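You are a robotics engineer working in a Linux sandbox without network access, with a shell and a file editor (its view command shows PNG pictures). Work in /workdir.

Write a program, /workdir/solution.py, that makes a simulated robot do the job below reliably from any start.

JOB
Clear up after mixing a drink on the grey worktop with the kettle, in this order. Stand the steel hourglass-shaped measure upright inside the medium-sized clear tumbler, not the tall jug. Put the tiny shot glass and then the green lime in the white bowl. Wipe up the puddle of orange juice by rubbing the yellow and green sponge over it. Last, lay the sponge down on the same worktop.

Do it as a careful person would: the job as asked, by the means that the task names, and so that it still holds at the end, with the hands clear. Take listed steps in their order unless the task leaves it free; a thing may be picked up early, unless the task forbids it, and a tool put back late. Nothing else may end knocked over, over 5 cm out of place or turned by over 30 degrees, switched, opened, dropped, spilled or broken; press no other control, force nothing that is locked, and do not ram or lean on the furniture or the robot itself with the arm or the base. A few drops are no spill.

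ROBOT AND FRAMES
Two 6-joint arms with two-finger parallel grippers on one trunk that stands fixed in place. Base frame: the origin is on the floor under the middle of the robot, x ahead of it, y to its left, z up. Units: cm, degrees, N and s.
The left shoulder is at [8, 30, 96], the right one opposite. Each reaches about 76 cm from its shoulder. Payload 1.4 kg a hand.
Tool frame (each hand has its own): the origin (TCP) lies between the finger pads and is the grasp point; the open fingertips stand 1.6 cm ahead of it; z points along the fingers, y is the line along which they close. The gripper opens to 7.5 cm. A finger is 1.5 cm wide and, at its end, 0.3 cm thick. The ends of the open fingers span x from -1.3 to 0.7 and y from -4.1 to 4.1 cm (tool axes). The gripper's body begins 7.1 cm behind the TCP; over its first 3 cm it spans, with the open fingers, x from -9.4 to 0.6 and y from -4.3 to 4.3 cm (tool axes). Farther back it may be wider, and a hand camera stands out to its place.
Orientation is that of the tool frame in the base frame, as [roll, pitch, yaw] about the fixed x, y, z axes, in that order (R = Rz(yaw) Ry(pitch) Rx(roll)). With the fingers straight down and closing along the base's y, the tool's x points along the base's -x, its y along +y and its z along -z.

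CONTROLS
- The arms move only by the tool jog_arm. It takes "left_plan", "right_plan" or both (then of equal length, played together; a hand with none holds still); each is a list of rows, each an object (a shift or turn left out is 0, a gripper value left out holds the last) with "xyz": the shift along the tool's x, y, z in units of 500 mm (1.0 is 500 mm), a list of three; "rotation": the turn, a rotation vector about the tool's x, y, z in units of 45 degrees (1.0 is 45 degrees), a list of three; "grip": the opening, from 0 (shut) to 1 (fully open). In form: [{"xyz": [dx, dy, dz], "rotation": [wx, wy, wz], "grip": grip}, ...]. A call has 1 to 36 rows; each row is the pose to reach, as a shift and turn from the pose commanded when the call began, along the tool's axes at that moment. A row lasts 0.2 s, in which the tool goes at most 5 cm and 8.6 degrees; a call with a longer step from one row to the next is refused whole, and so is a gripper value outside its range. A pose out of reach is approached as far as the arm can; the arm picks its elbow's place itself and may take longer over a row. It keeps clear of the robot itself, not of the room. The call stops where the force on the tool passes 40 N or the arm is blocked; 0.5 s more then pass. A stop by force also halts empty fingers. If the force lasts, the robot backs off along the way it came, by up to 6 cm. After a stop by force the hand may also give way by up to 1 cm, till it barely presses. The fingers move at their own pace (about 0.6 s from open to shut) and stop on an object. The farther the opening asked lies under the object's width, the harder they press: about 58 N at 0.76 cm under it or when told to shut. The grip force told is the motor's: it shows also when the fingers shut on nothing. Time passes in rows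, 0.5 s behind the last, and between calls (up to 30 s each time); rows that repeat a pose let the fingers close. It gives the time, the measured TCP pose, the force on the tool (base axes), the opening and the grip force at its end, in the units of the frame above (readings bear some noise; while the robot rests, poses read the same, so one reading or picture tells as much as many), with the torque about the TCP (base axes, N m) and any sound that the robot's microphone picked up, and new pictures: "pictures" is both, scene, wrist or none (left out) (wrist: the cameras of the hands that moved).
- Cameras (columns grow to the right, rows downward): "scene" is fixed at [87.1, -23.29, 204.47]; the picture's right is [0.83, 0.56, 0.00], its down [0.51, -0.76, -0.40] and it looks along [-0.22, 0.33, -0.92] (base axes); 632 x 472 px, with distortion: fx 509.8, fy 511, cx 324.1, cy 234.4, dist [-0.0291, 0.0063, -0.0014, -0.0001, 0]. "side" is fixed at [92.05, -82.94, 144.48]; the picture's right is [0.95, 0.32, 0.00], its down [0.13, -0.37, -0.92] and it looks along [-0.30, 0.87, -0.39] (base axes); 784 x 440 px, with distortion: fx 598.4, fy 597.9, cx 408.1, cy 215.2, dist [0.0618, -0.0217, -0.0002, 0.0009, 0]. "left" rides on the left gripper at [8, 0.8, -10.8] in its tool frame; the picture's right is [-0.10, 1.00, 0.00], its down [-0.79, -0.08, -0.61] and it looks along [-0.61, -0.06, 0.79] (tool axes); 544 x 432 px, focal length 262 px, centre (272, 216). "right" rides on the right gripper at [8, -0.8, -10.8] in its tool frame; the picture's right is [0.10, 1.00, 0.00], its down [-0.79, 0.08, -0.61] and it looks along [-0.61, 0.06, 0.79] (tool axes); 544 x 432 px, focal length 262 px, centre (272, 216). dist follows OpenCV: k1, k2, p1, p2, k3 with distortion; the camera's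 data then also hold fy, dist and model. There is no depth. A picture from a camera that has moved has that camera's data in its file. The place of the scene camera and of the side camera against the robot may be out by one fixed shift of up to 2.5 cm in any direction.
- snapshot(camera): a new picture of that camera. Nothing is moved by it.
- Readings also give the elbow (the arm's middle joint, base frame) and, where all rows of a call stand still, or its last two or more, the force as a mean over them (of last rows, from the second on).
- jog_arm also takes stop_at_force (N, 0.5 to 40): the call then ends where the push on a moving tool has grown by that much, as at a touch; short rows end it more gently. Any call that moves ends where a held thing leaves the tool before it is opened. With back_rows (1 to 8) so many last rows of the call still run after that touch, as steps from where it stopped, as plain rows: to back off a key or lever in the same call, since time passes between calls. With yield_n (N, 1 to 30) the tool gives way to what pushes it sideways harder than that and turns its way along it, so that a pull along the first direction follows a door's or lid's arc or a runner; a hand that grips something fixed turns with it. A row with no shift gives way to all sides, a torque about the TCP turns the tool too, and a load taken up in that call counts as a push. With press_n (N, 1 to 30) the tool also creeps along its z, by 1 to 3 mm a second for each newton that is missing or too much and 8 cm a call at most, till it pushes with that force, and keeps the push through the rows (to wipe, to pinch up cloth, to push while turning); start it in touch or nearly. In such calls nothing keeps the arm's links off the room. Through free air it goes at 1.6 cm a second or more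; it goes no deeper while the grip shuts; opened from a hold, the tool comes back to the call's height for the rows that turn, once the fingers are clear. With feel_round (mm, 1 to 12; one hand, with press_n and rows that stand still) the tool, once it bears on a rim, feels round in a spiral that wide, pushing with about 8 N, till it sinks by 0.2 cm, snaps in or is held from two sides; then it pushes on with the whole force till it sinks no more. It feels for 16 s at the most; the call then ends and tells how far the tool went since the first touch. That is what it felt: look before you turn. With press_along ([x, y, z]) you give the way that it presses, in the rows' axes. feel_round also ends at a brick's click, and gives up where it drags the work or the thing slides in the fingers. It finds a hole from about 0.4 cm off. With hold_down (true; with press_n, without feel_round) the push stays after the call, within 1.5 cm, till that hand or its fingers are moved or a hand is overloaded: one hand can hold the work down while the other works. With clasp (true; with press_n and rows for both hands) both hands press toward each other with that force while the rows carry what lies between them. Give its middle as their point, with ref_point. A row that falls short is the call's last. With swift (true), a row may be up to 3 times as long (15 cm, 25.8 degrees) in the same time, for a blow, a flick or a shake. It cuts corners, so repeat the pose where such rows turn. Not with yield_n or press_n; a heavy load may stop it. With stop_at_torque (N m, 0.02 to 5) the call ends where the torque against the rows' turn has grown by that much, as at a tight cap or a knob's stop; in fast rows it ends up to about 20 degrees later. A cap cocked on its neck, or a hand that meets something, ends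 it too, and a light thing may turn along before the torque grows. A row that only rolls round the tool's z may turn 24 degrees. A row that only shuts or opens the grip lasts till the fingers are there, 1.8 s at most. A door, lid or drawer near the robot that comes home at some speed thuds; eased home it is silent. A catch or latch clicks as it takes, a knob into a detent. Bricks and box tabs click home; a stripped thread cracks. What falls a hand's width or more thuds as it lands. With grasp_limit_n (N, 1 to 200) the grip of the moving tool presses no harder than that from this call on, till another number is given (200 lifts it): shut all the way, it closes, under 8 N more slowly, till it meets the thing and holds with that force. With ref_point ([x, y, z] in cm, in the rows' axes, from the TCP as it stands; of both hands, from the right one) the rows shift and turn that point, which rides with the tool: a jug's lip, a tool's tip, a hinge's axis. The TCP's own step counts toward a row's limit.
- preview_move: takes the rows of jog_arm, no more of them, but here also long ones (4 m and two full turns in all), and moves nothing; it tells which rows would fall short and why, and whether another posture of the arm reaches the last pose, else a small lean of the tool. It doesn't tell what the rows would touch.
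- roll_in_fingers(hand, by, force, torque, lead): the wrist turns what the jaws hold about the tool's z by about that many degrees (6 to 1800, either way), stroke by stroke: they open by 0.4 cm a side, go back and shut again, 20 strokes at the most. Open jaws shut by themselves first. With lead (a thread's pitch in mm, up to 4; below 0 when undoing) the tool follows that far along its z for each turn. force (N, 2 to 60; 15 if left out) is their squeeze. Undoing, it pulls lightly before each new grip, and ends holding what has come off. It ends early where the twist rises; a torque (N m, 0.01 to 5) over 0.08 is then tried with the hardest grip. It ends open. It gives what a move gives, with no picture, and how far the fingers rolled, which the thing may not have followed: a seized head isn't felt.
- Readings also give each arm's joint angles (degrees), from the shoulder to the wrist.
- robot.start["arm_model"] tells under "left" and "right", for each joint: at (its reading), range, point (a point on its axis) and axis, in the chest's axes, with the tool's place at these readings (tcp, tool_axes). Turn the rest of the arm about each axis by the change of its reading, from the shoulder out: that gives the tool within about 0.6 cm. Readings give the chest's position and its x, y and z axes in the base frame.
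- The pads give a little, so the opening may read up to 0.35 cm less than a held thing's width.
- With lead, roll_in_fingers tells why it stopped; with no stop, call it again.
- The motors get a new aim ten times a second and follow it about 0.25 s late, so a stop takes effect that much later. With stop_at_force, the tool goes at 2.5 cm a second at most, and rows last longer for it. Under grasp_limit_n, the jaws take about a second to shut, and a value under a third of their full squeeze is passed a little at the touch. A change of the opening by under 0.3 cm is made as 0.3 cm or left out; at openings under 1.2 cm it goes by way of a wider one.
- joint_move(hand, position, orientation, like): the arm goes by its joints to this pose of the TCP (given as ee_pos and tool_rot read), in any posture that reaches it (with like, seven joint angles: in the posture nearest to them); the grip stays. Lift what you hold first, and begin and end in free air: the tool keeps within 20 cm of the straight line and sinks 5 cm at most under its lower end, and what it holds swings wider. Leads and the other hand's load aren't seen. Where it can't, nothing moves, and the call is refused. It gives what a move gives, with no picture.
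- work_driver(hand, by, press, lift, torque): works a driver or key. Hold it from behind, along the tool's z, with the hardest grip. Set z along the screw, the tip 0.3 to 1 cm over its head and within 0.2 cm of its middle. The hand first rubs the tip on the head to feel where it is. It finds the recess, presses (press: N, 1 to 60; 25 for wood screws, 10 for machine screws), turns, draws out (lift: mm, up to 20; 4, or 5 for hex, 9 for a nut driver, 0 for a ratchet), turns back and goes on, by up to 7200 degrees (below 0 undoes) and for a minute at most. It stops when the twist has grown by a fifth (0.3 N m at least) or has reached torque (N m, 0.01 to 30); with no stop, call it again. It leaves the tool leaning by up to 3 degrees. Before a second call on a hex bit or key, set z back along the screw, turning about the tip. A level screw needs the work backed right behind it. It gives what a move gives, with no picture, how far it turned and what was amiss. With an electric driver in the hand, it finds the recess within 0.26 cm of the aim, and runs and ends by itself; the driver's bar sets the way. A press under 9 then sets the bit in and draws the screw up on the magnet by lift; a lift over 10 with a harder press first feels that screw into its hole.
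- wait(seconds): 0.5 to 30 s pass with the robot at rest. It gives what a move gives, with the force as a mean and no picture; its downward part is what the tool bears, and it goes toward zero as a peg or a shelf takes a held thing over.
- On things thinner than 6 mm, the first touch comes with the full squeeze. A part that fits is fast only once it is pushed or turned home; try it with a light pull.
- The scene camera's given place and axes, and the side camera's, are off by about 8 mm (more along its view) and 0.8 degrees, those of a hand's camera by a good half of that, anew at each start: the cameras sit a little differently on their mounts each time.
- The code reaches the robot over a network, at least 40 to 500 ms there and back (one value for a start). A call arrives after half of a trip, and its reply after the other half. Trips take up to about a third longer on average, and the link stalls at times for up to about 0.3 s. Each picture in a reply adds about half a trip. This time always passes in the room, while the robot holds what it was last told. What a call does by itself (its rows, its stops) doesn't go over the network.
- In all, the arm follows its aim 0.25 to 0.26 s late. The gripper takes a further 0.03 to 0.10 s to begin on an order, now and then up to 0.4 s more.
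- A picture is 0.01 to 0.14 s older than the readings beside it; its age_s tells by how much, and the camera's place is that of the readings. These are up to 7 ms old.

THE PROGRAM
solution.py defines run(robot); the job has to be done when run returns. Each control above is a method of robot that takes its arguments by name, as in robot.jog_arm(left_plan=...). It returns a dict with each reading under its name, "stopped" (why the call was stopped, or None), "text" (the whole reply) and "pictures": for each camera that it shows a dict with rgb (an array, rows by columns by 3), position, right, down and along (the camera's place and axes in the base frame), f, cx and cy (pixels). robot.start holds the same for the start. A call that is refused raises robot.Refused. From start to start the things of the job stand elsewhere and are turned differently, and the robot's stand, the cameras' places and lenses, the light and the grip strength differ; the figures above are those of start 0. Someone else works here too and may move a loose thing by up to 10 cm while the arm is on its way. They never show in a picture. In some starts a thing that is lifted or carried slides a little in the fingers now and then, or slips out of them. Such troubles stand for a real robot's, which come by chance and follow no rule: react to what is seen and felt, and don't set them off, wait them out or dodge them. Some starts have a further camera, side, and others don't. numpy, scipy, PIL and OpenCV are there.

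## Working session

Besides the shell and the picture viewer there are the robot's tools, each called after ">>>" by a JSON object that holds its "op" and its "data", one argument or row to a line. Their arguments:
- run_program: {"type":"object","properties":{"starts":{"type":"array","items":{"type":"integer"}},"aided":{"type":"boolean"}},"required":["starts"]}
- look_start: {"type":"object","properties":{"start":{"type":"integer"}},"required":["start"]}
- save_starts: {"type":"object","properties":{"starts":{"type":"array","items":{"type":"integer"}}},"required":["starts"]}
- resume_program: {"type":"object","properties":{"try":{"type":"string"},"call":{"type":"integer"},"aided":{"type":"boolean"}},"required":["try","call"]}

Start 0 reads:
time: 0.0
left_ee_pos: [39.59, 29.92, 88.56]
left_tool_rot: [-179.7, -0.2, 179.7]
left_force: [-0.7, -0.2, 0.8]
left_moment: [-0.04, 0.02, 0.01]
left_finger_gap: 7.51
left_grasp_force: 0.0
left_joint angles: [0.0, 26.7, 0.0, 93.2, 60.3, 89.7, -0.2]
left_elbow: [19.87, 30.01, 119.61]
right_ee_pos: [39.78, -29.87, 88.42]
right_tool_rot: [179.6, 0.1, -179.8]
right_force: [0.1, 1.0, 0.3]
right_moment: [0.02, 0.01, 0.01]
right_finger_gap: 7.51
right_grasp_force: 0.0
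right_joint angles: [0.0, 26.8, 0.0, 93.3, 59.8, 89.6, -0.2]
right_elbow: [19.89, -30.0, 119.6]
chest position: [-0.01, 0.01, 96.0]
chest axes: [[1.0, 0.0, 0.0], [0.0, 1.0, 0.0], [0.0, 0.0, 1.0]]
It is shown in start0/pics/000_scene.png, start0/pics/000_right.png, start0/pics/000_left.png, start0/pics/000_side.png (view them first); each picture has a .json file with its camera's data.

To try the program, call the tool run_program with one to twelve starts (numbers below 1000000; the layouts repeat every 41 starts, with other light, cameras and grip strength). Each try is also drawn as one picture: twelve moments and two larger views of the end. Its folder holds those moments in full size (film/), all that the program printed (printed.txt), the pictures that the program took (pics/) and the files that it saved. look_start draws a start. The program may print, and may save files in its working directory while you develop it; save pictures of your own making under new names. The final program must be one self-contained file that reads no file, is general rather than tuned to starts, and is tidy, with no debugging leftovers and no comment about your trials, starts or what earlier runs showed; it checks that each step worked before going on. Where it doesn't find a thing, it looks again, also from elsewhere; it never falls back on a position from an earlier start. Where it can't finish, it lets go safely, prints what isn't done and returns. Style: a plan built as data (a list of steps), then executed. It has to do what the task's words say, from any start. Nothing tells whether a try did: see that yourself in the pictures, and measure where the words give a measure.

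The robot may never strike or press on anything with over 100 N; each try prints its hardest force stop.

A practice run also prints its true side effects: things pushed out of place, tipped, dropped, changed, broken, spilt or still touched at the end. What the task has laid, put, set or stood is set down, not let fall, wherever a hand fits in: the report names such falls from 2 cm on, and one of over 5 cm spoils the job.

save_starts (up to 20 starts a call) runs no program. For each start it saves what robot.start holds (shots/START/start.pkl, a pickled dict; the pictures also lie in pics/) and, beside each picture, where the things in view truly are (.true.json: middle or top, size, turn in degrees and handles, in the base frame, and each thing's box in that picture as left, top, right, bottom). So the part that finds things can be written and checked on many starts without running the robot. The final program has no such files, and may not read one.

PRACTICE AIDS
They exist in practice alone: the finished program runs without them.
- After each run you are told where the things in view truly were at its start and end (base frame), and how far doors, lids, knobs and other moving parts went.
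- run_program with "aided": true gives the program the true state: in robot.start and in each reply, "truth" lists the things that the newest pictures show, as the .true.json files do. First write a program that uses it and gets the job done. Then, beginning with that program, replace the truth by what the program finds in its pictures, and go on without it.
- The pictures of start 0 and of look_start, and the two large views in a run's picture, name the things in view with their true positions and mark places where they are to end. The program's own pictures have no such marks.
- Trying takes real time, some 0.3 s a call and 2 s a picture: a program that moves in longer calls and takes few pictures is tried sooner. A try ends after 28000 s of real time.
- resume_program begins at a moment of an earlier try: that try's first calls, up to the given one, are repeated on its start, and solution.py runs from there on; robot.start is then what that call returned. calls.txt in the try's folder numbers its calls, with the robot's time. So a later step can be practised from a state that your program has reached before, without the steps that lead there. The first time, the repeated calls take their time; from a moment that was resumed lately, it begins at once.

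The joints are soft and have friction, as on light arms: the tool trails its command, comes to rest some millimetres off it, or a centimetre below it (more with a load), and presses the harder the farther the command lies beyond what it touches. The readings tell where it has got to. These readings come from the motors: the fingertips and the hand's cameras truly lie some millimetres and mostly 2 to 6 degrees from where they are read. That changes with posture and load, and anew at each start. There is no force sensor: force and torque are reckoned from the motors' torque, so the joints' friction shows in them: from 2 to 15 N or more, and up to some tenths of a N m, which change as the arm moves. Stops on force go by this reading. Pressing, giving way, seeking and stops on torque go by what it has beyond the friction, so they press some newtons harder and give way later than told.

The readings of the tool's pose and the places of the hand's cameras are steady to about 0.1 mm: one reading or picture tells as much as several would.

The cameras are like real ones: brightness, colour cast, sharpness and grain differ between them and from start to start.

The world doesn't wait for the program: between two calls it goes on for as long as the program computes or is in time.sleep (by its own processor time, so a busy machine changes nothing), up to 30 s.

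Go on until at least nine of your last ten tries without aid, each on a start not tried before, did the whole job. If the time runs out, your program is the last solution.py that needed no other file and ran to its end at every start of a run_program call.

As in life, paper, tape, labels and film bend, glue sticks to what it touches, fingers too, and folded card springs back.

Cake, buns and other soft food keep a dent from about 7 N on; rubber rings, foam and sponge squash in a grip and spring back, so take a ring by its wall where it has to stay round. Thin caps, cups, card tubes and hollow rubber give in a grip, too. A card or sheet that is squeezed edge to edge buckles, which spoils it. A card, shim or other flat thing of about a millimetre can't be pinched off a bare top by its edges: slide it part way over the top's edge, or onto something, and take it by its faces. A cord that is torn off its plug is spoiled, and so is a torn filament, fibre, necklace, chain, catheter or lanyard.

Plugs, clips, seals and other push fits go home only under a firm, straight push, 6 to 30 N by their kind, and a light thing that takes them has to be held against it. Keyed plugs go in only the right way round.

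```bash
cd /workdir; ls -laR . | head -50; for f in start0/pics/*.json; do echo $f; cat $f; echo; done; nproc; free -g; python3 -c "import cv2, scipy, numpy, sys; print(cv2.__version__, scipy.__version__, numpy.__version__, sys.version)"; pip list 2>/dev/null
```

```text
.:
total 16
drwxr-xr-x  4 agent agent 4096 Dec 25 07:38 .
drwxr-xr-x 22 root  root  4096 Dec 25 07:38 ..
drwxr-xr-x  2 agent agent 4096 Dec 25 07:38 pics
drwxr-xr-x  3 agent agent 4096 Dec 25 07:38 start0

./pics:
total 8
drwxr-xr-x 2 agent agent 4096 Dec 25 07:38 .
drwxr-xr-x 4 agent agent 4096 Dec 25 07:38 ..

./start0:
total 12
drwxr-xr-x 3 agent agent 4096 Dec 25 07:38 .
drwxr-xr-x 4 agent agent 4096 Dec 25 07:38 ..
drwxr-xr-x 2 agent agent 4096 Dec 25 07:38 pics

./start0/pics:
total 1548
drwxr-xr-x 2 agent agent   4096 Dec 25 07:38 .
drwxr-xr-x 3 agent agent   4096 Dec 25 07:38 ..
-rw-r--r-- 1 agent agent    196 Jan  1  1970 000_left.json
-rw-r--r-- 1 agent agent 311233 Jan  1  1970 000_left.png
-rw-r--r-- 1 agent agent    195 Jan  1  1970 000_right.json
-rw-r--r-- 1 agent agent 313117 Jan  1  1970 000_right.png
-rw-r--r-- 1 agent agent    274 Jan  1  1970 000_scene.json
-rw-r--r-- 1 agent agent 419294 Jan  1  1970 000_scene.png
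-rw-r--r-- 1 agent agent    275 Jan  1  1970 000_side.json
-rw-r--r-- 1 agent agent 509302 Jan  1  1970 000_side.png
start0/pics/000_left.json
{"position": [31.68, 30.77, 99.46], "right": [0.1032, 0.9947, -0.0059], "down": [0.7887, -0.0782, 0.6097], "along": [0.6061, -0.0676, -0.7925], "f": 262.5, "cx": 272.0, "cy": 216.0, "age_s": 0.03}
start0/pics/000_right.json
{"position": [31.68, -30.76, 99.19], "right": [-0.1004, 0.9949, 0.0072], "down": [0.785, 0.0747, 0.6149], "along": [0.6113, 0.0673, -0.7885], "f": 262.5, "cx": 272.0, "cy": 216.0, "age_s": 0.049}
start0/pics/000_scene.json
{"position": [87.1, -23.29, 204.47], "right": [0.8298, 0.558, 0.0], "down": [0.5126, -0.7622, -0.3955], "along": [-0.2207, 0.3282, -0.9185], "f": 509.8, "cx": 324.1, "cy": 234.4, "fy": 511.0, "dist": [-0.0291, 0.0063, -0.0014, -0.0001, 0], "model": "radial", "age_s": 0.044}
start0/pics/000_side.json
{"position": [92.05, -82.94, 144.48], "right": [0.9463, 0.3232, 0.0], "down": [0.1254, -0.3673, -0.9216], "along": [-0.2978, 0.8721, -0.3882], "f": 598.4, "cx": 408.1, "cy": 215.2, "fy": 597.9, "dist": [0.0618, -0.0217, -0.0002, 0.0009, 0], "model": "radial", "age_s": 0.032}
2
               total        used        free      shared  buff/cache   available
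Mem:               3           0           3           0           0           3
Swap:              0           0           0
4.12.0 1.16.1 2.3.5 3.13.15 (main, Aug  5 2026, 12:25:43) [GCC 15.3.0]
```

View /workdir/start0/pics/000_scene.png

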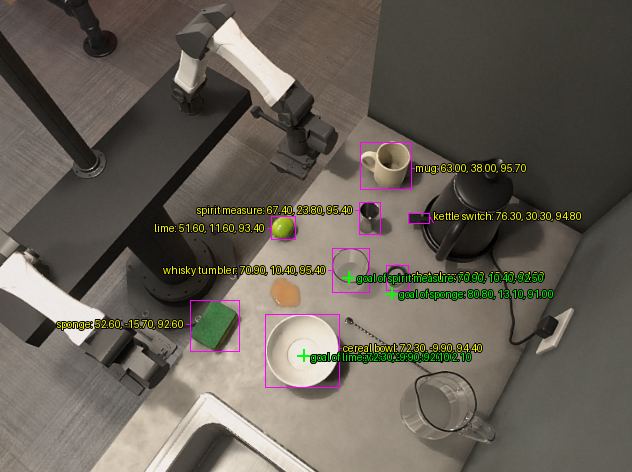

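View /workdir/start0/pics/000_right.png

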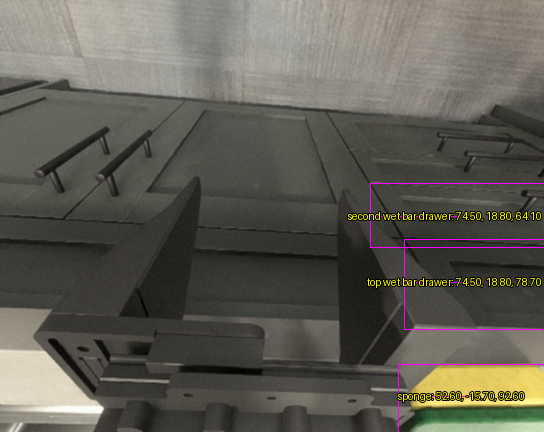

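View /workdir/start0/pics/000_left.png

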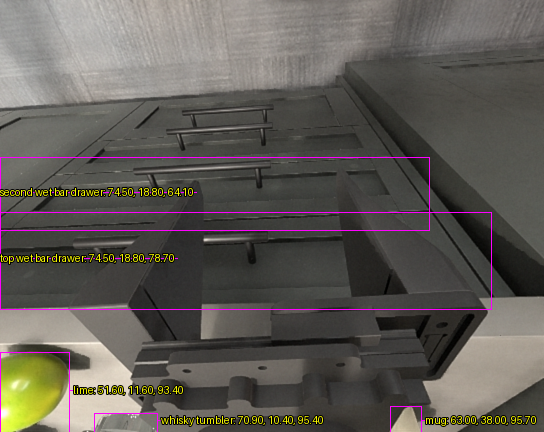

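View /workdir/start0/pics/000_side.png

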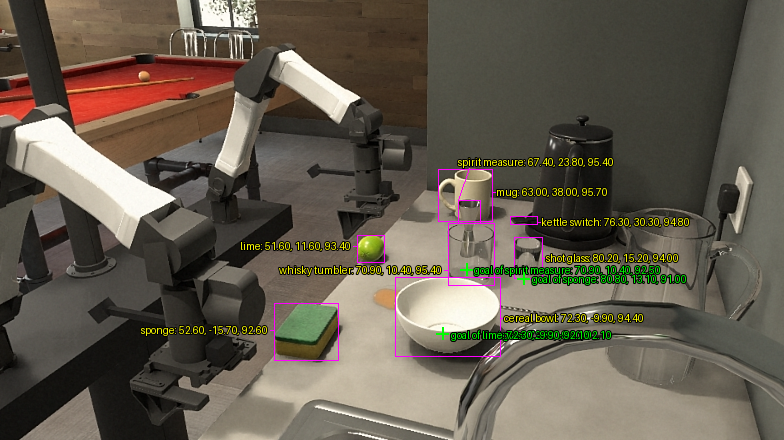

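>>> {"op": "save_starts", "data": {
  "starts": [0,1,2,3,4,5,6,7,8,9,10,11,12,13,14,15,16,17,18,19]
}}

```text
shots/0: start.pkl, pics/000_scene.true.json, pics/000_right.true.json, pics/000_left.true.json, pics/000_side.true.json
shots/1: start.pkl, pics/000_scene.true.json, pics/000_right.true.json, pics/000_left.true.json, pics/000_side.true.json
shots/2: start.pkl, pics/000_scene.true.json, pics/000_right.true.json, pics/000_left.true.json, pics/000_side.true.json
shots/3: start.pkl, pics/000_scene.true.json, pics/000_right.true.json, pics/000_left.true.json, pics/000_side.true.json
shots/4: start.pkl, pics/000_scene.true.json, pics/000_right.true.json, pics/000_left.true.json, pics/000_side.true.json
shots/5: start.pkl, pics/000_scene.true.json, pics/000_right.true.json, pics/000_left.true.json, pics/000_side.true.json
shots/6: start.pkl, pics/000_scene.true.json, pics/000_right.true.json, pics/000_left.true.json, pics/000_side.true.json
shots/7: start.pkl, pics/000_scene.true.json, pics/000_right.true.json, pics/000_left.true.json, pics/000_side.true.json
shots/8: start.pkl, pics/000_scene.true.json, pics/000_right.true.json, pics/000_left.true.json, pics/000_side.true.json
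shots/9: start.pkl, pics/000_scene.true.json, pics/000_right.true.json, pics/000_left.true.json, pics/000_side.true.json
shots/10: start.pkl, pics/000_scene.true.json, pics/000_right.true.json, pics/000_left.true.json, pics/000_side.true.json
shots/11: start.pkl, pics/000_scene.true.json, pics/000_right.true.json, pics/000_left.true.json, pics/000_side.true.json
shots/12: start.pkl, pics/000_scene.true.json, pics/000_right.true.json, pics/000_left.true.json, pics/000_side.true.json
shots/13: start.pkl, pics/000_scene.true.json, pics/000_right.true.json, pics/000_left.true.json, pics/000_side.true.json
shots/14: start.pkl, pics/000_scene.true.json, pics/000_right.true.json, pics/000_left.true.json, pics/000_side.true.json
shots/15: start.pkl, pics/000_scene.true.json, pics/000_right.true.json, pics/000_left.true.json, pics/000_side.true.json
shots/16: start.pkl, pics/000_scene.true.json, pics/000_right.true.json, pics/000_left.true.json, pics/000_side.true.json
shots/17: start.pkl, pics/000_scene.true.json, pics/000_right.true.json, pics/000_left.true.json, pics/000_side.true.json
shots/18: start.pkl, pics/000_scene.true.json, pics/000_right.true.json, pics/000_left.true.json, pics/000_side.true.json
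shots/19: start.pkl, pics/000_scene.true.json, pics/000_right.true.json, pics/000_left.true.json, pics/000_side.true.json
```

```bash
cd /workdir; ls -la shots/0 shots/0/pics; cat shots/0/pics/000_scene.true.json; echo; python3 -c "
import pickle, pprint
d=pickle.load(open('shots/0/start.pkl','rb'))
for k,v in d.items():
    if k=='pictures':
        for c,p in v.items(): print(c,{a:(b.shape if hasattr(b,'shape') and b.size>10 else b) for a,b in p.items()})
    else:
        print(k,':'); pprint.pprint(v,width=200)
"
```

```text
shots/0:
total 3280
drwxr-xr-x  3 agent agent    4096 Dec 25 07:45 .
drwxr-xr-x 22 agent agent    4096 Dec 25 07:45 ..
drwxr-xr-x  2 agent agent    4096 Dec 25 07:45 pics
-rw-r--r--  1 agent agent 3345027 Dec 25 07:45 start.pkl

shots/0/pics:
total 1576
drwxr-xr-x 2 agent agent   4096 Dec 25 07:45 .
drwxr-xr-x 3 agent agent   4096 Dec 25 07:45 ..
-rw-r--r-- 1 agent agent    196 Jan  1  1970 000_left.json
-rw-r--r-- 1 agent agent 318887 Jan  1  1970 000_left.png
-rw-r--r-- 1 agent agent   1918 Jan  1  1970 000_left.true.json
-rw-r--r-- 1 agent agent    195 Jan  1  1970 000_right.json
-rw-r--r-- 1 agent agent 326522 Jan  1  1970 000_right.png
-rw-r--r-- 1 agent agent   1868 Jan  1  1970 000_right.true.json
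-rw-r--r-- 1 agent agent    274 Jan  1  1970 000_scene.json
-rw-r--r-- 1 agent agent 411056 Jan  1  1970 000_scene.png
-rw-r--r-- 1 agent agent   2013 Jan  1  1970 000_scene.true.json
-rw-r--r-- 1 agent agent    275 Jan  1  1970 000_side.json
-rw-r--r-- 1 agent agent 509093 Jan  1  1970 000_side.png
-rw-r--r-- 1 agent agent   2013 Jan  1  1970 000_side.true.json
{"time_s": 0.0, "things": [{"name": "spirit measure", "centre": [67.4, 23.8, 95.4], "size": [4.4, 4.2, 8.8], "yaw": 40.0, "tilt": 0, "foot_top_z": [91.0, 99.8], "box": [359, 202, 380, 234]}, {"name": "tumbler", "top": [70.9, 10.4, 92.5], "size": [5.0, 5.0], "yaw": 79.0}, {"name": "shot glass", "centre": [80.2, 15.2, 94.0], "size": [4.8, 4.6, 6.0], "yaw": -80.0, "tilt": 0, "foot_top_z": [91.0, 97.0], "box": [386, 265, 408, 290]}, {"name": "cereal bowl", "centre": [72.3, -9.9, 94.4], "size": [15.0, 14.8, 6.8], "yaw": -77.0, "tilt": 0, "foot_top_z": [91.0, 97.8], "box": [265, 314, 339, 387]}, {"name": "lime", "centre": [51.6, 11.6, 93.4], "corners": [[50.1, 13.8, 93.0], [50.0, 9.3, 93.6], [53.2, 9.5, 92.9], [53.1, 13.8, 93.1]], "top_z": 95.7, "box": [271, 216, 295, 239]}, {"name": "sponge", "centre": [52.6, -15.7, 92.6], "corners": [[55.2, -11.0, 93.9], [49.2, -11.5, 92.7], [50.0, -20.4, 91.3], [56.0, -19.9, 92.7]], "top_z": 94.2, "box": [190, 300, 239, 351]}, {"name": "left wet bar worktop", "top": [80.8, 13.1, 91.0], "size": [74.9, 59.6], "yaw": -90.0}, {"name": "mug", "centre": [63.0, 38.0, 95.7], "size": [11.6, 7.8, 9.5], "yaw": -160.0, "tilt": 0, "foot_top_z": [91.0, 100.5], "handles": [[58.0, 36.2, 96.5]], "box": [360, 142, 411, 189]}, {"name": "whisky tumbler", "centre": [70.9, 10.4, 95.4], "size": [8.0, 7.6, 8.8], "yaw": 79.0, "tilt": 0, "foot_top_z": [91.0, 99.8], "box": [332, 248, 369, 292]}, {"name": "kettle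 switch", "centre": [76.3, 30.3, 94.8], "handles": [[75.9, 30.0, 95.2]], "moves": "turns", "axis": [0.5, -0.87, 0.0], "pivot": [79.7, 32.2, 94.8], "now": 0.0, "shut_open": [0.0, 14.0], "box": [408, 213, 429, 223]}, {"name": "top wet bar drawer", "centre": [74.5, 18.8, 78.7], "handles": [[50.0, 18.8, 80.5]], "moves": "slides", "axis": [-1.0, 0.0, 0.0], "now": 0.0, "shut_open": [0.0, 47.5]}, {"name": "second wet bar drawer", "centre": [74.5, 18.8, 64.1], "handles": [[50.0, 18.8, 65.9]], "moves": "slides", "axis": [-1.0, 0.0, 0.0], "now": 0.0, "shut_open": [0.0, 47.5]}]}
stopped :
None
text :
('time: 0.0\n'
 'left_ee_pos: [39.59, 29.92, 88.56]\n'
 'left_tool_rot: [-179.7, -0.2, 179.7]\n'
 'left_force: [-0.7, -0.2, 0.8]\n'
 'left_moment: [-0.04, 0.02, 0.01]\n'
 'left_finger_gap: 7.51\n'
 'left_grasp_force: 0.0\n'
 'left_joint angles: [0.0, 26.7, 0.0, 93.2, 60.3, 89.7, -0.2]\n'
 'left_elbow: [19.87, 30.01, 119.61]\n'
 'right_ee_pos: [39.78, -29.87, 88.42]\n'
 'right_tool_rot: [179.6, 0.1, -179.8]\n'
 'right_force: [0.1, 1.0, 0.3]\n'
 'right_moment: [0.02, 0.01, 0.01]\n'
 'right_finger_gap: 7.51\n'
 'right_grasp_force: 0.0\n'
 'right_joint angles: [0.0, 26.8, 0.0, 93.3, 59.8, 89.6, -0.2]\n'
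 'right_elbow: [19.89, -30.0, 119.6]\n'
 'chest position: [-0.01, 0.01, 96.0]\n'
 'chest axes: [[1.0, 0.0, 0.0], [0.0, 1.0, 0.0], [0.0, 0.0, 1.0]]')
time :
0.0
left_ee_pos :
[39.59, 29.92, 88.56]
left_tool_rot :
[-179.7, -0.2, 179.7]
left_force :
[-0.7, -0.2, 0.8]
left_moment :
[-0.04, 0.02, 0.01]
left_finger_gap :
7.51
left_grasp_force :
0.0
left_joint angles :
[0.0, 26.7, 0.0, 93.2, 60.3, 89.7, -0.2]
left_elbow :
[19.87, 30.01, 119.61]
right_ee_pos :
[39.78, -29.87, 88.42]
right_tool_rot :
[179.6, 0.1, -179.8]
right_force :
[0.1, 1.0, 0.3]
right_moment :
[0.02, 0.01, 0.01]
right_finger_gap :
7.51
right_grasp_force :
0.0
right_joint angles :
[0.0, 26.8, 0.0, 93.3, 59.8, 89.6, -0.2]
right_elbow :
[19.89, -30.0, 119.6]
chest position :
[-0.01, 0.01, 96.0]
chest axes :
[[1.0, 0.0, 0.0], [0.0, 1.0, 0.0], [0.0, 0.0, 1.0]]
scene {'position': array([ 87.1 , -23.29, 204.47]), 'right': array([0.8298, 0.558 , 0.    ]), 'down': array([ 0.5126, -0.7622, -0.3955]), 'along': array([-0.2207,  0.3282, -0.9185]), 'f': 509.8, 'cx': 324.1, 'cy': 234.4, 'fy': 511.0, 'dist': array([-0.0291,  0.0063, -0.0014, -0.0001,  0.    ]), 'model': 'radial', 'age_s': 0.044, 'rgb': (472, 632, 3)}
right {'position': array([ 31.68, -30.76,  99.19]), 'right': array([-0.1004,  0.9949,  0.0072]), 'down': array([0.785 , 0.0747, 0.6149]), 'along': array([ 0.6113,  0.0673, -0.7885]), 'f': 262.5, 'cx': 272.0, 'cy': 216.0, 'age_s': 0.049, 'rgb': (432, 544, 3)}
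left {'position': array([31.68, 30.77, 99.46]), 'right': array([ 0.1032,  0.9947, -0.0059]), 'down': array([ 0.7887, -0.0782,  0.6097]), 'along': array([ 0.6061, -0.0676, -0.7925]), 'f': 262.5, 'cx': 272.0, 'cy': 216.0, 'age_s': 0.03, 'rgb': (432, 544, 3)}
side {'position': array([ 92.05, -82.94, 144.48]), 'right': array([0.9463, 0.3232, 0.    ]), 'down': array([ 0.1254, -0.3673, -0.9216]), 'along': array([-0.2978,  0.8721, -0.3882]), 'f': 598.4, 'cx': 408.1, 'cy': 215.2, 'fy': 597.9, 'dist': array([ 0.0618, -0.0217, -0.0002,  0.0009,  0.    ]), 'model': 'radial', 'age_s': 0.032, 'rgb': (440, 784, 3)}
arm_model :
{'left': {'at': [0.01, 26.7, 0.0, 93.22, 60.3, 89.66, -0.25],
          'axis': [[0.0, 0.0, -1.0], [0.0001, 1.0, 0.0], [0.0, 0.0, 0.0], [0.0001, 1.0, 0.0], [0.0001, 1.0, 0.0], [1.0, -0.0001, -0.004], [0.004, 0.006, 1.0]],
          'point': [[6.0, 30.0, -4.09], [8.0, 30.0, 0.0], [8.0, 30.0, 0.0], [19.86, 30.0, 23.58], [44.09, 29.99, 16.56], [48.01, 29.99, 9.15], [44.05, 29.97, 5.63]],
          'range': [[-148.0, 173.0], [-88.0, 118.0], [0.0, 0.0], [2.0, 175.0], [-88.0, 88.0], [2.0, 178.0], [-118.0, 118.0]],
          'slides': [False, False, False, False, False, False, False],
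          'tcp': [39.59, 29.92, -7.45],
          'tool_axes': [[-1.0, 0.0044, 0.004], [0.0044, 1.0, -0.006], [-0.004, -0.006, -1.0]]},
 'right': {'at': [0.03, 26.84, 0.0, 93.26, 59.78, 89.58, -0.21],
           'axis': [[0.0, 0.0, 1.0], [-0.0005, 1.0, 0.0], [0.0, 0.0, 0.0], [-0.0005, 1.0, 0.0], [-0.0005, 1.0, 0.0], [-1.0, -0.0005, -0.0021], [0.0021, 0.0074, -1.0]],
           'point': [[6.0, -30.0, -4.09], [8.0, -30.0, 0.0], [8.0, -30.0, 0.0], [19.92, -29.99, 23.56], [44.12, -29.98, 16.46], [48.09, -29.98, 9.07], [44.15, -29.96, 5.53]],
           'range': [[-148.0, 173.0], [-88.0, 118.0], [0.0, 0.0], [2.0, 175.0], [-88.0, 88.0], [2.0, 178.0], [-118.0, 118.0]],
           'slides': [False, False, False, False, False, False, False],
           'tcp': [39.78, -29.88, -7.58],
           'tool_axes': [[-1.0, -0.0042, -0.0021], [-0.0042, 1.0, 0.0073], [0.0021, 0.0074, -1.0]]}}
```

>>> {"op": "save_starts", "data": {
  "starts": [20,21,22,23,24,25,26,27,28,29,30,31,32,33,34,35,36,37,38,39]
}}

```text
shots/20: start.pkl, pics/000_scene.true.json, pics/000_right.true.json, pics/000_left.true.json, pics/000_side.true.json
start 21: the simulator could not run this start; take another
shots/22: start.pkl, pics/000_scene.true.json, pics/000_right.true.json, pics/000_left.true.json, pics/000_side.true.json
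shots/23: start.pkl, pics/000_scene.true.json, pics/000_right.true.json, pics/000_left.true.json, pics/000_side.true.json
shots/24: start.pkl, pics/000_scene.true.json, pics/000_right.true.json, pics/000_left.true.json, pics/000_side.true.json
shots/25: start.pkl, pics/000_scene.true.json, pics/000_right.true.json, pics/000_left.true.json, pics/000_side.true.json
shots/26: start.pkl, pics/000_scene.true.json, pics/000_right.true.json, pics/000_left.true.json, pics/000_side.true.json
shots/27: start.pkl, pics/000_scene.true.json, pics/000_right.true.json, pics/000_left.true.json, pics/000_side.true.json
shots/28: start.pkl, pics/000_scene.true.json, pics/000_right.true.json, pics/000_left.true.json, pics/000_side.true.json
shots/29: start.pkl, pics/000_scene.true.json, pics/000_right.true.json, pics/000_left.true.json, pics/000_side.true.json
shots/30: start.pkl, pics/000_scene.true.json, pics/000_right.true.json, pics/000_left.true.json, pics/000_side.true.json
shots/31: start.pkl, pics/000_scene.true.json, pics/000_right.true.json, pics/000_left.true.json, pics/000_side.true.json
shots/32: start.pkl, pics/000_scene.true.json, pics/000_right.true.json, pics/000_left.true.json, pics/000_side.true.json
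shots/33: start.pkl, pics/000_scene.true.json, pics/000_right.true.json, pics/000_left.true.json, pics/000_side.true.json
shots/34: start.pkl, pics/000_scene.true.json, pics/000_right.true.json, pics/000_left.true.json, pics/000_side.true.json
shots/35: start.pkl, pics/000_scene.true.json, pics/000_right.true.json, pics/000_left.true.json, pics/000_side.true.json
shots/36: start.pkl, pics/000_scene.true.json, pics/000_right.true.json, pics/000_left.true.json, pics/000_side.true.json
shots/37: start.pkl, pics/000_scene.true.json, pics/000_right.true.json, pics/000_left.true.json, pics/000_side.true.json
shots/38: start.pkl, pics/000_scene.true.json, pics/000_right.true.json, pics/000_left.true.json, pics/000_side.true.json
shots/39: start.pkl, pics/000_scene.true.json, pics/000_right.true.json, pics/000_left.true.json, pics/000_side.true.json
```

```bash
cd /workdir; mkdir -p dev v; cat > dev/mont.py <<'E'
import sys, cv2, numpy as np
def mont(ims, cols, out, scale=1.0, labels=None):
    ims=[cv2.imread(i) if isinstance(i,str) else i for i in ims]
    h=max(i.shape[0] for i in ims); w=max(i.shape[1] for i in ims)
    rows=(len(ims)+cols-1)//cols
    M=np.zeros((rows*h,cols*w,3),np.uint8)
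    for k,i in enumerate(ims):
        i=i.copy()
        if labels: cv2.putText(i,str(labels[k]),(4,18),0,0.6,(0,255,255),2)
        M[k//cols*h:k//cols*h+i.shape[0],k%cols*w:k%cols*w+i.shape[1]]=i
    if scale!=1: M=cv2.resize(M,None,fx=scale,fy=scale,interpolation=cv2.INTER_AREA if scale<1 else cv2.INTER_CUBIC)
    cv2.imwrite(out,M)
if __name__=='__main__':
    mont(sys.argv[4:],int(sys.argv[1]),sys.argv[3],float(sys.argv[2]),[a.split('/')[-1][:-4] for a in sys.argv[4:]])
E
python3 -c "
import sys; sys.path.insert(0,'dev')
from mont import mont
mont([f'shots/{i}/pics/000_scene.png' for i in range(1,10)],3,'v/m1.png',1,list(range(1,10)))
mont([f'shots/{i}/pics/000_scene.png' for i in range(10,19)],3,'v/m2.png',1,list(range(10,19)))
"
```

```text
(no output)
```

View /workdir/v/m1.png

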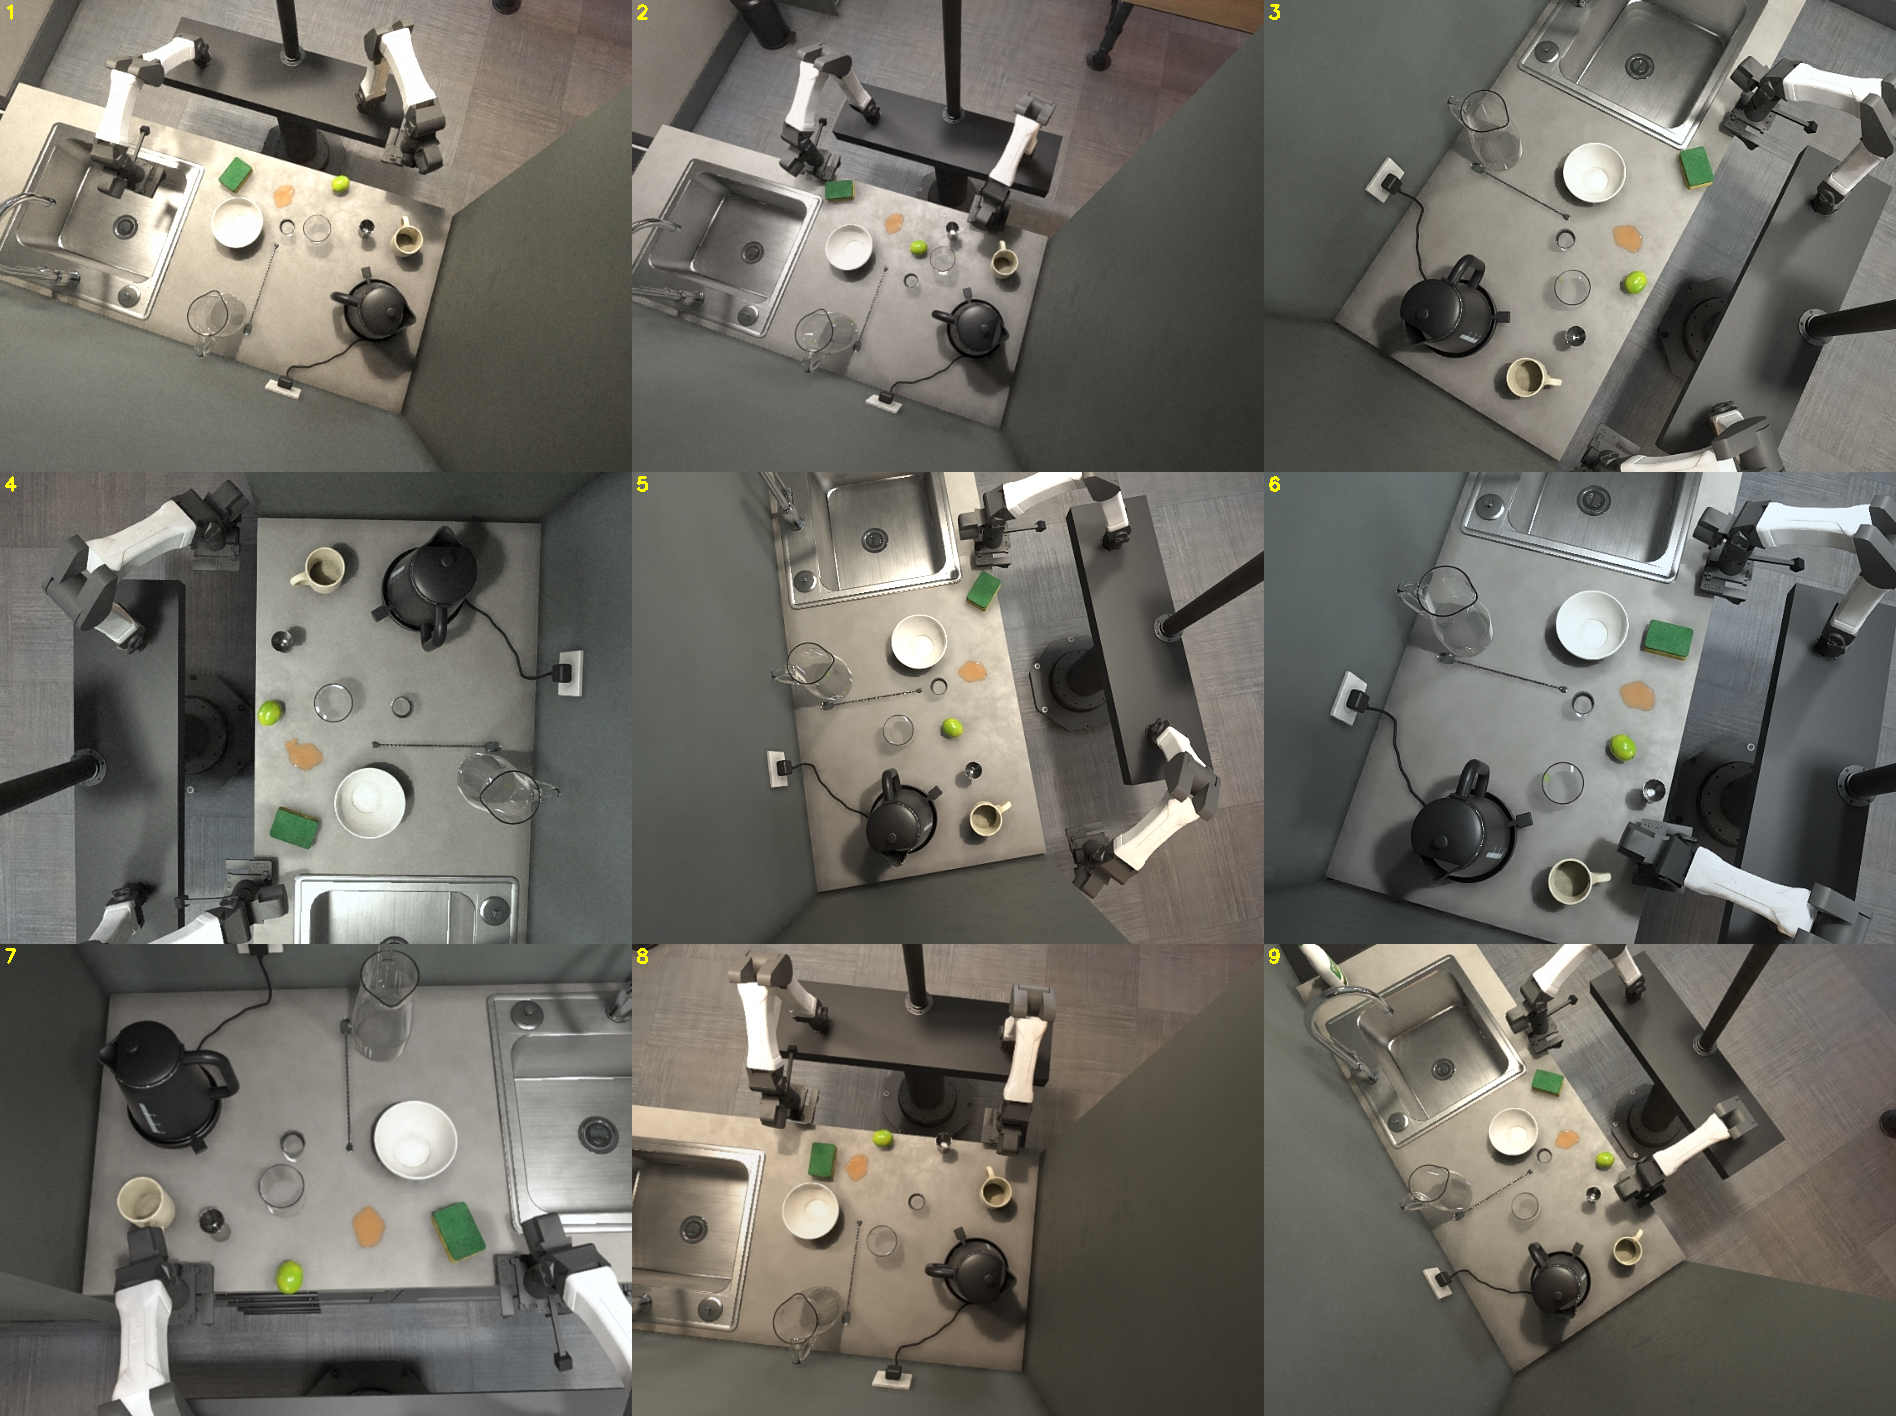

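```bash
cd /workdir; python3 -c "
import json,glob,pickle,os
import numpy as np
for i in range(41):
    if not os.path.exists(f'shots/{i}/start.pkl'): continue
    T={t['name']:t for t in json.load(open(f'shots/{i}/pics/000_scene.true.json'))['things']}
    d=pickle.load(open(f'shots/{i}/start.pkl','rb'))
    s=f'{i:2d} '
    for n in ['spirit measure','whisky tumbler','shot glass','lime','cereal bowl','sponge','mug','kettle switch']:
        s+=n[:4]+(' %3.0f %3.0f|'%tuple(T[n]['centre'][:2]) if n in T else ' -- |')
    w=T['left wet bar worktop']
    print(s,w['top'],w['yaw'],[k for k in T if k not in ['spirit measure','whisky tumbler','shot glass','lime','cereal bowl','sponge','mug','kettle switch','tumbler','left wet bar worktop'] and 'drawer' not in k])
"
```

```text
 0 spir  67  24|whis  71  10|shot  80  15|lime  52  12|cere  72 -10|spon  53 -16|mug  63  38|kett  76  30| [80.8, 13.1, 91.0] -90.0 []
 1 spir  50  41|whis  54  28|shot  56  19|lime  38  30|cere  59   5|spon  44  -2|mug  48  53|kett  61  45| [65.8, 28.1, 91.0] -90.0 ['plug', 'tap lever']
 2 spir  44  15|whis  54  15|shot  63   7|lime  52   6|cere  59 -15|spon  41 -27|mug  48  33|kett  61  25| [65.8, 8.1, 91.0] -90.0 ['kettle base', 'kettle']
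 3 spir  45  31|whis  51  22|shot  58  13|lime  39  13|cere  60  -4|spon  40 -19|mug  48  43|kett  61  35| [65.8, 18.1, 91.0] -90.0 []
 4 spir  41  29|whis  52  16|shot  66  16|lime  38  14|cere  60  -5|spon  44 -11|mug  48  43|kett  61  35| [65.8, 18.1, 91.0] -90.0 []
 5 spir  61  31|whis -- |shot  66   8|lime  64  19|cere  69  -5|spon  49 -18|mug  58  43|kett -- | [75.8, 18.1, 91.0] -90.0 []
 6 spir  39  14|whis  56  17|shot  56   0|lime  46   6|cere  59 -16|spon  42 -19|mug  48  33|kett  61  25| [65.8, 8.1, 91.0] -90.0 ['kettle base', 'kettle']
 7 spir  46  31|whis  52  19|shot  61  18|lime  37  18|cere  60  -5|spon  44 -12|mug  48  43|kett  61  35| [65.8, 18.1, 91.0] -90.0 ['kettle base', 'kettle']Traceback (most recent call last):
  File "<string>", line 11, in <module>
    w=T['left wet bar worktop']
      ~^^^^^^^^^^^^^^^^^^^^^^^^
KeyError: 'left wet bar worktop'
```

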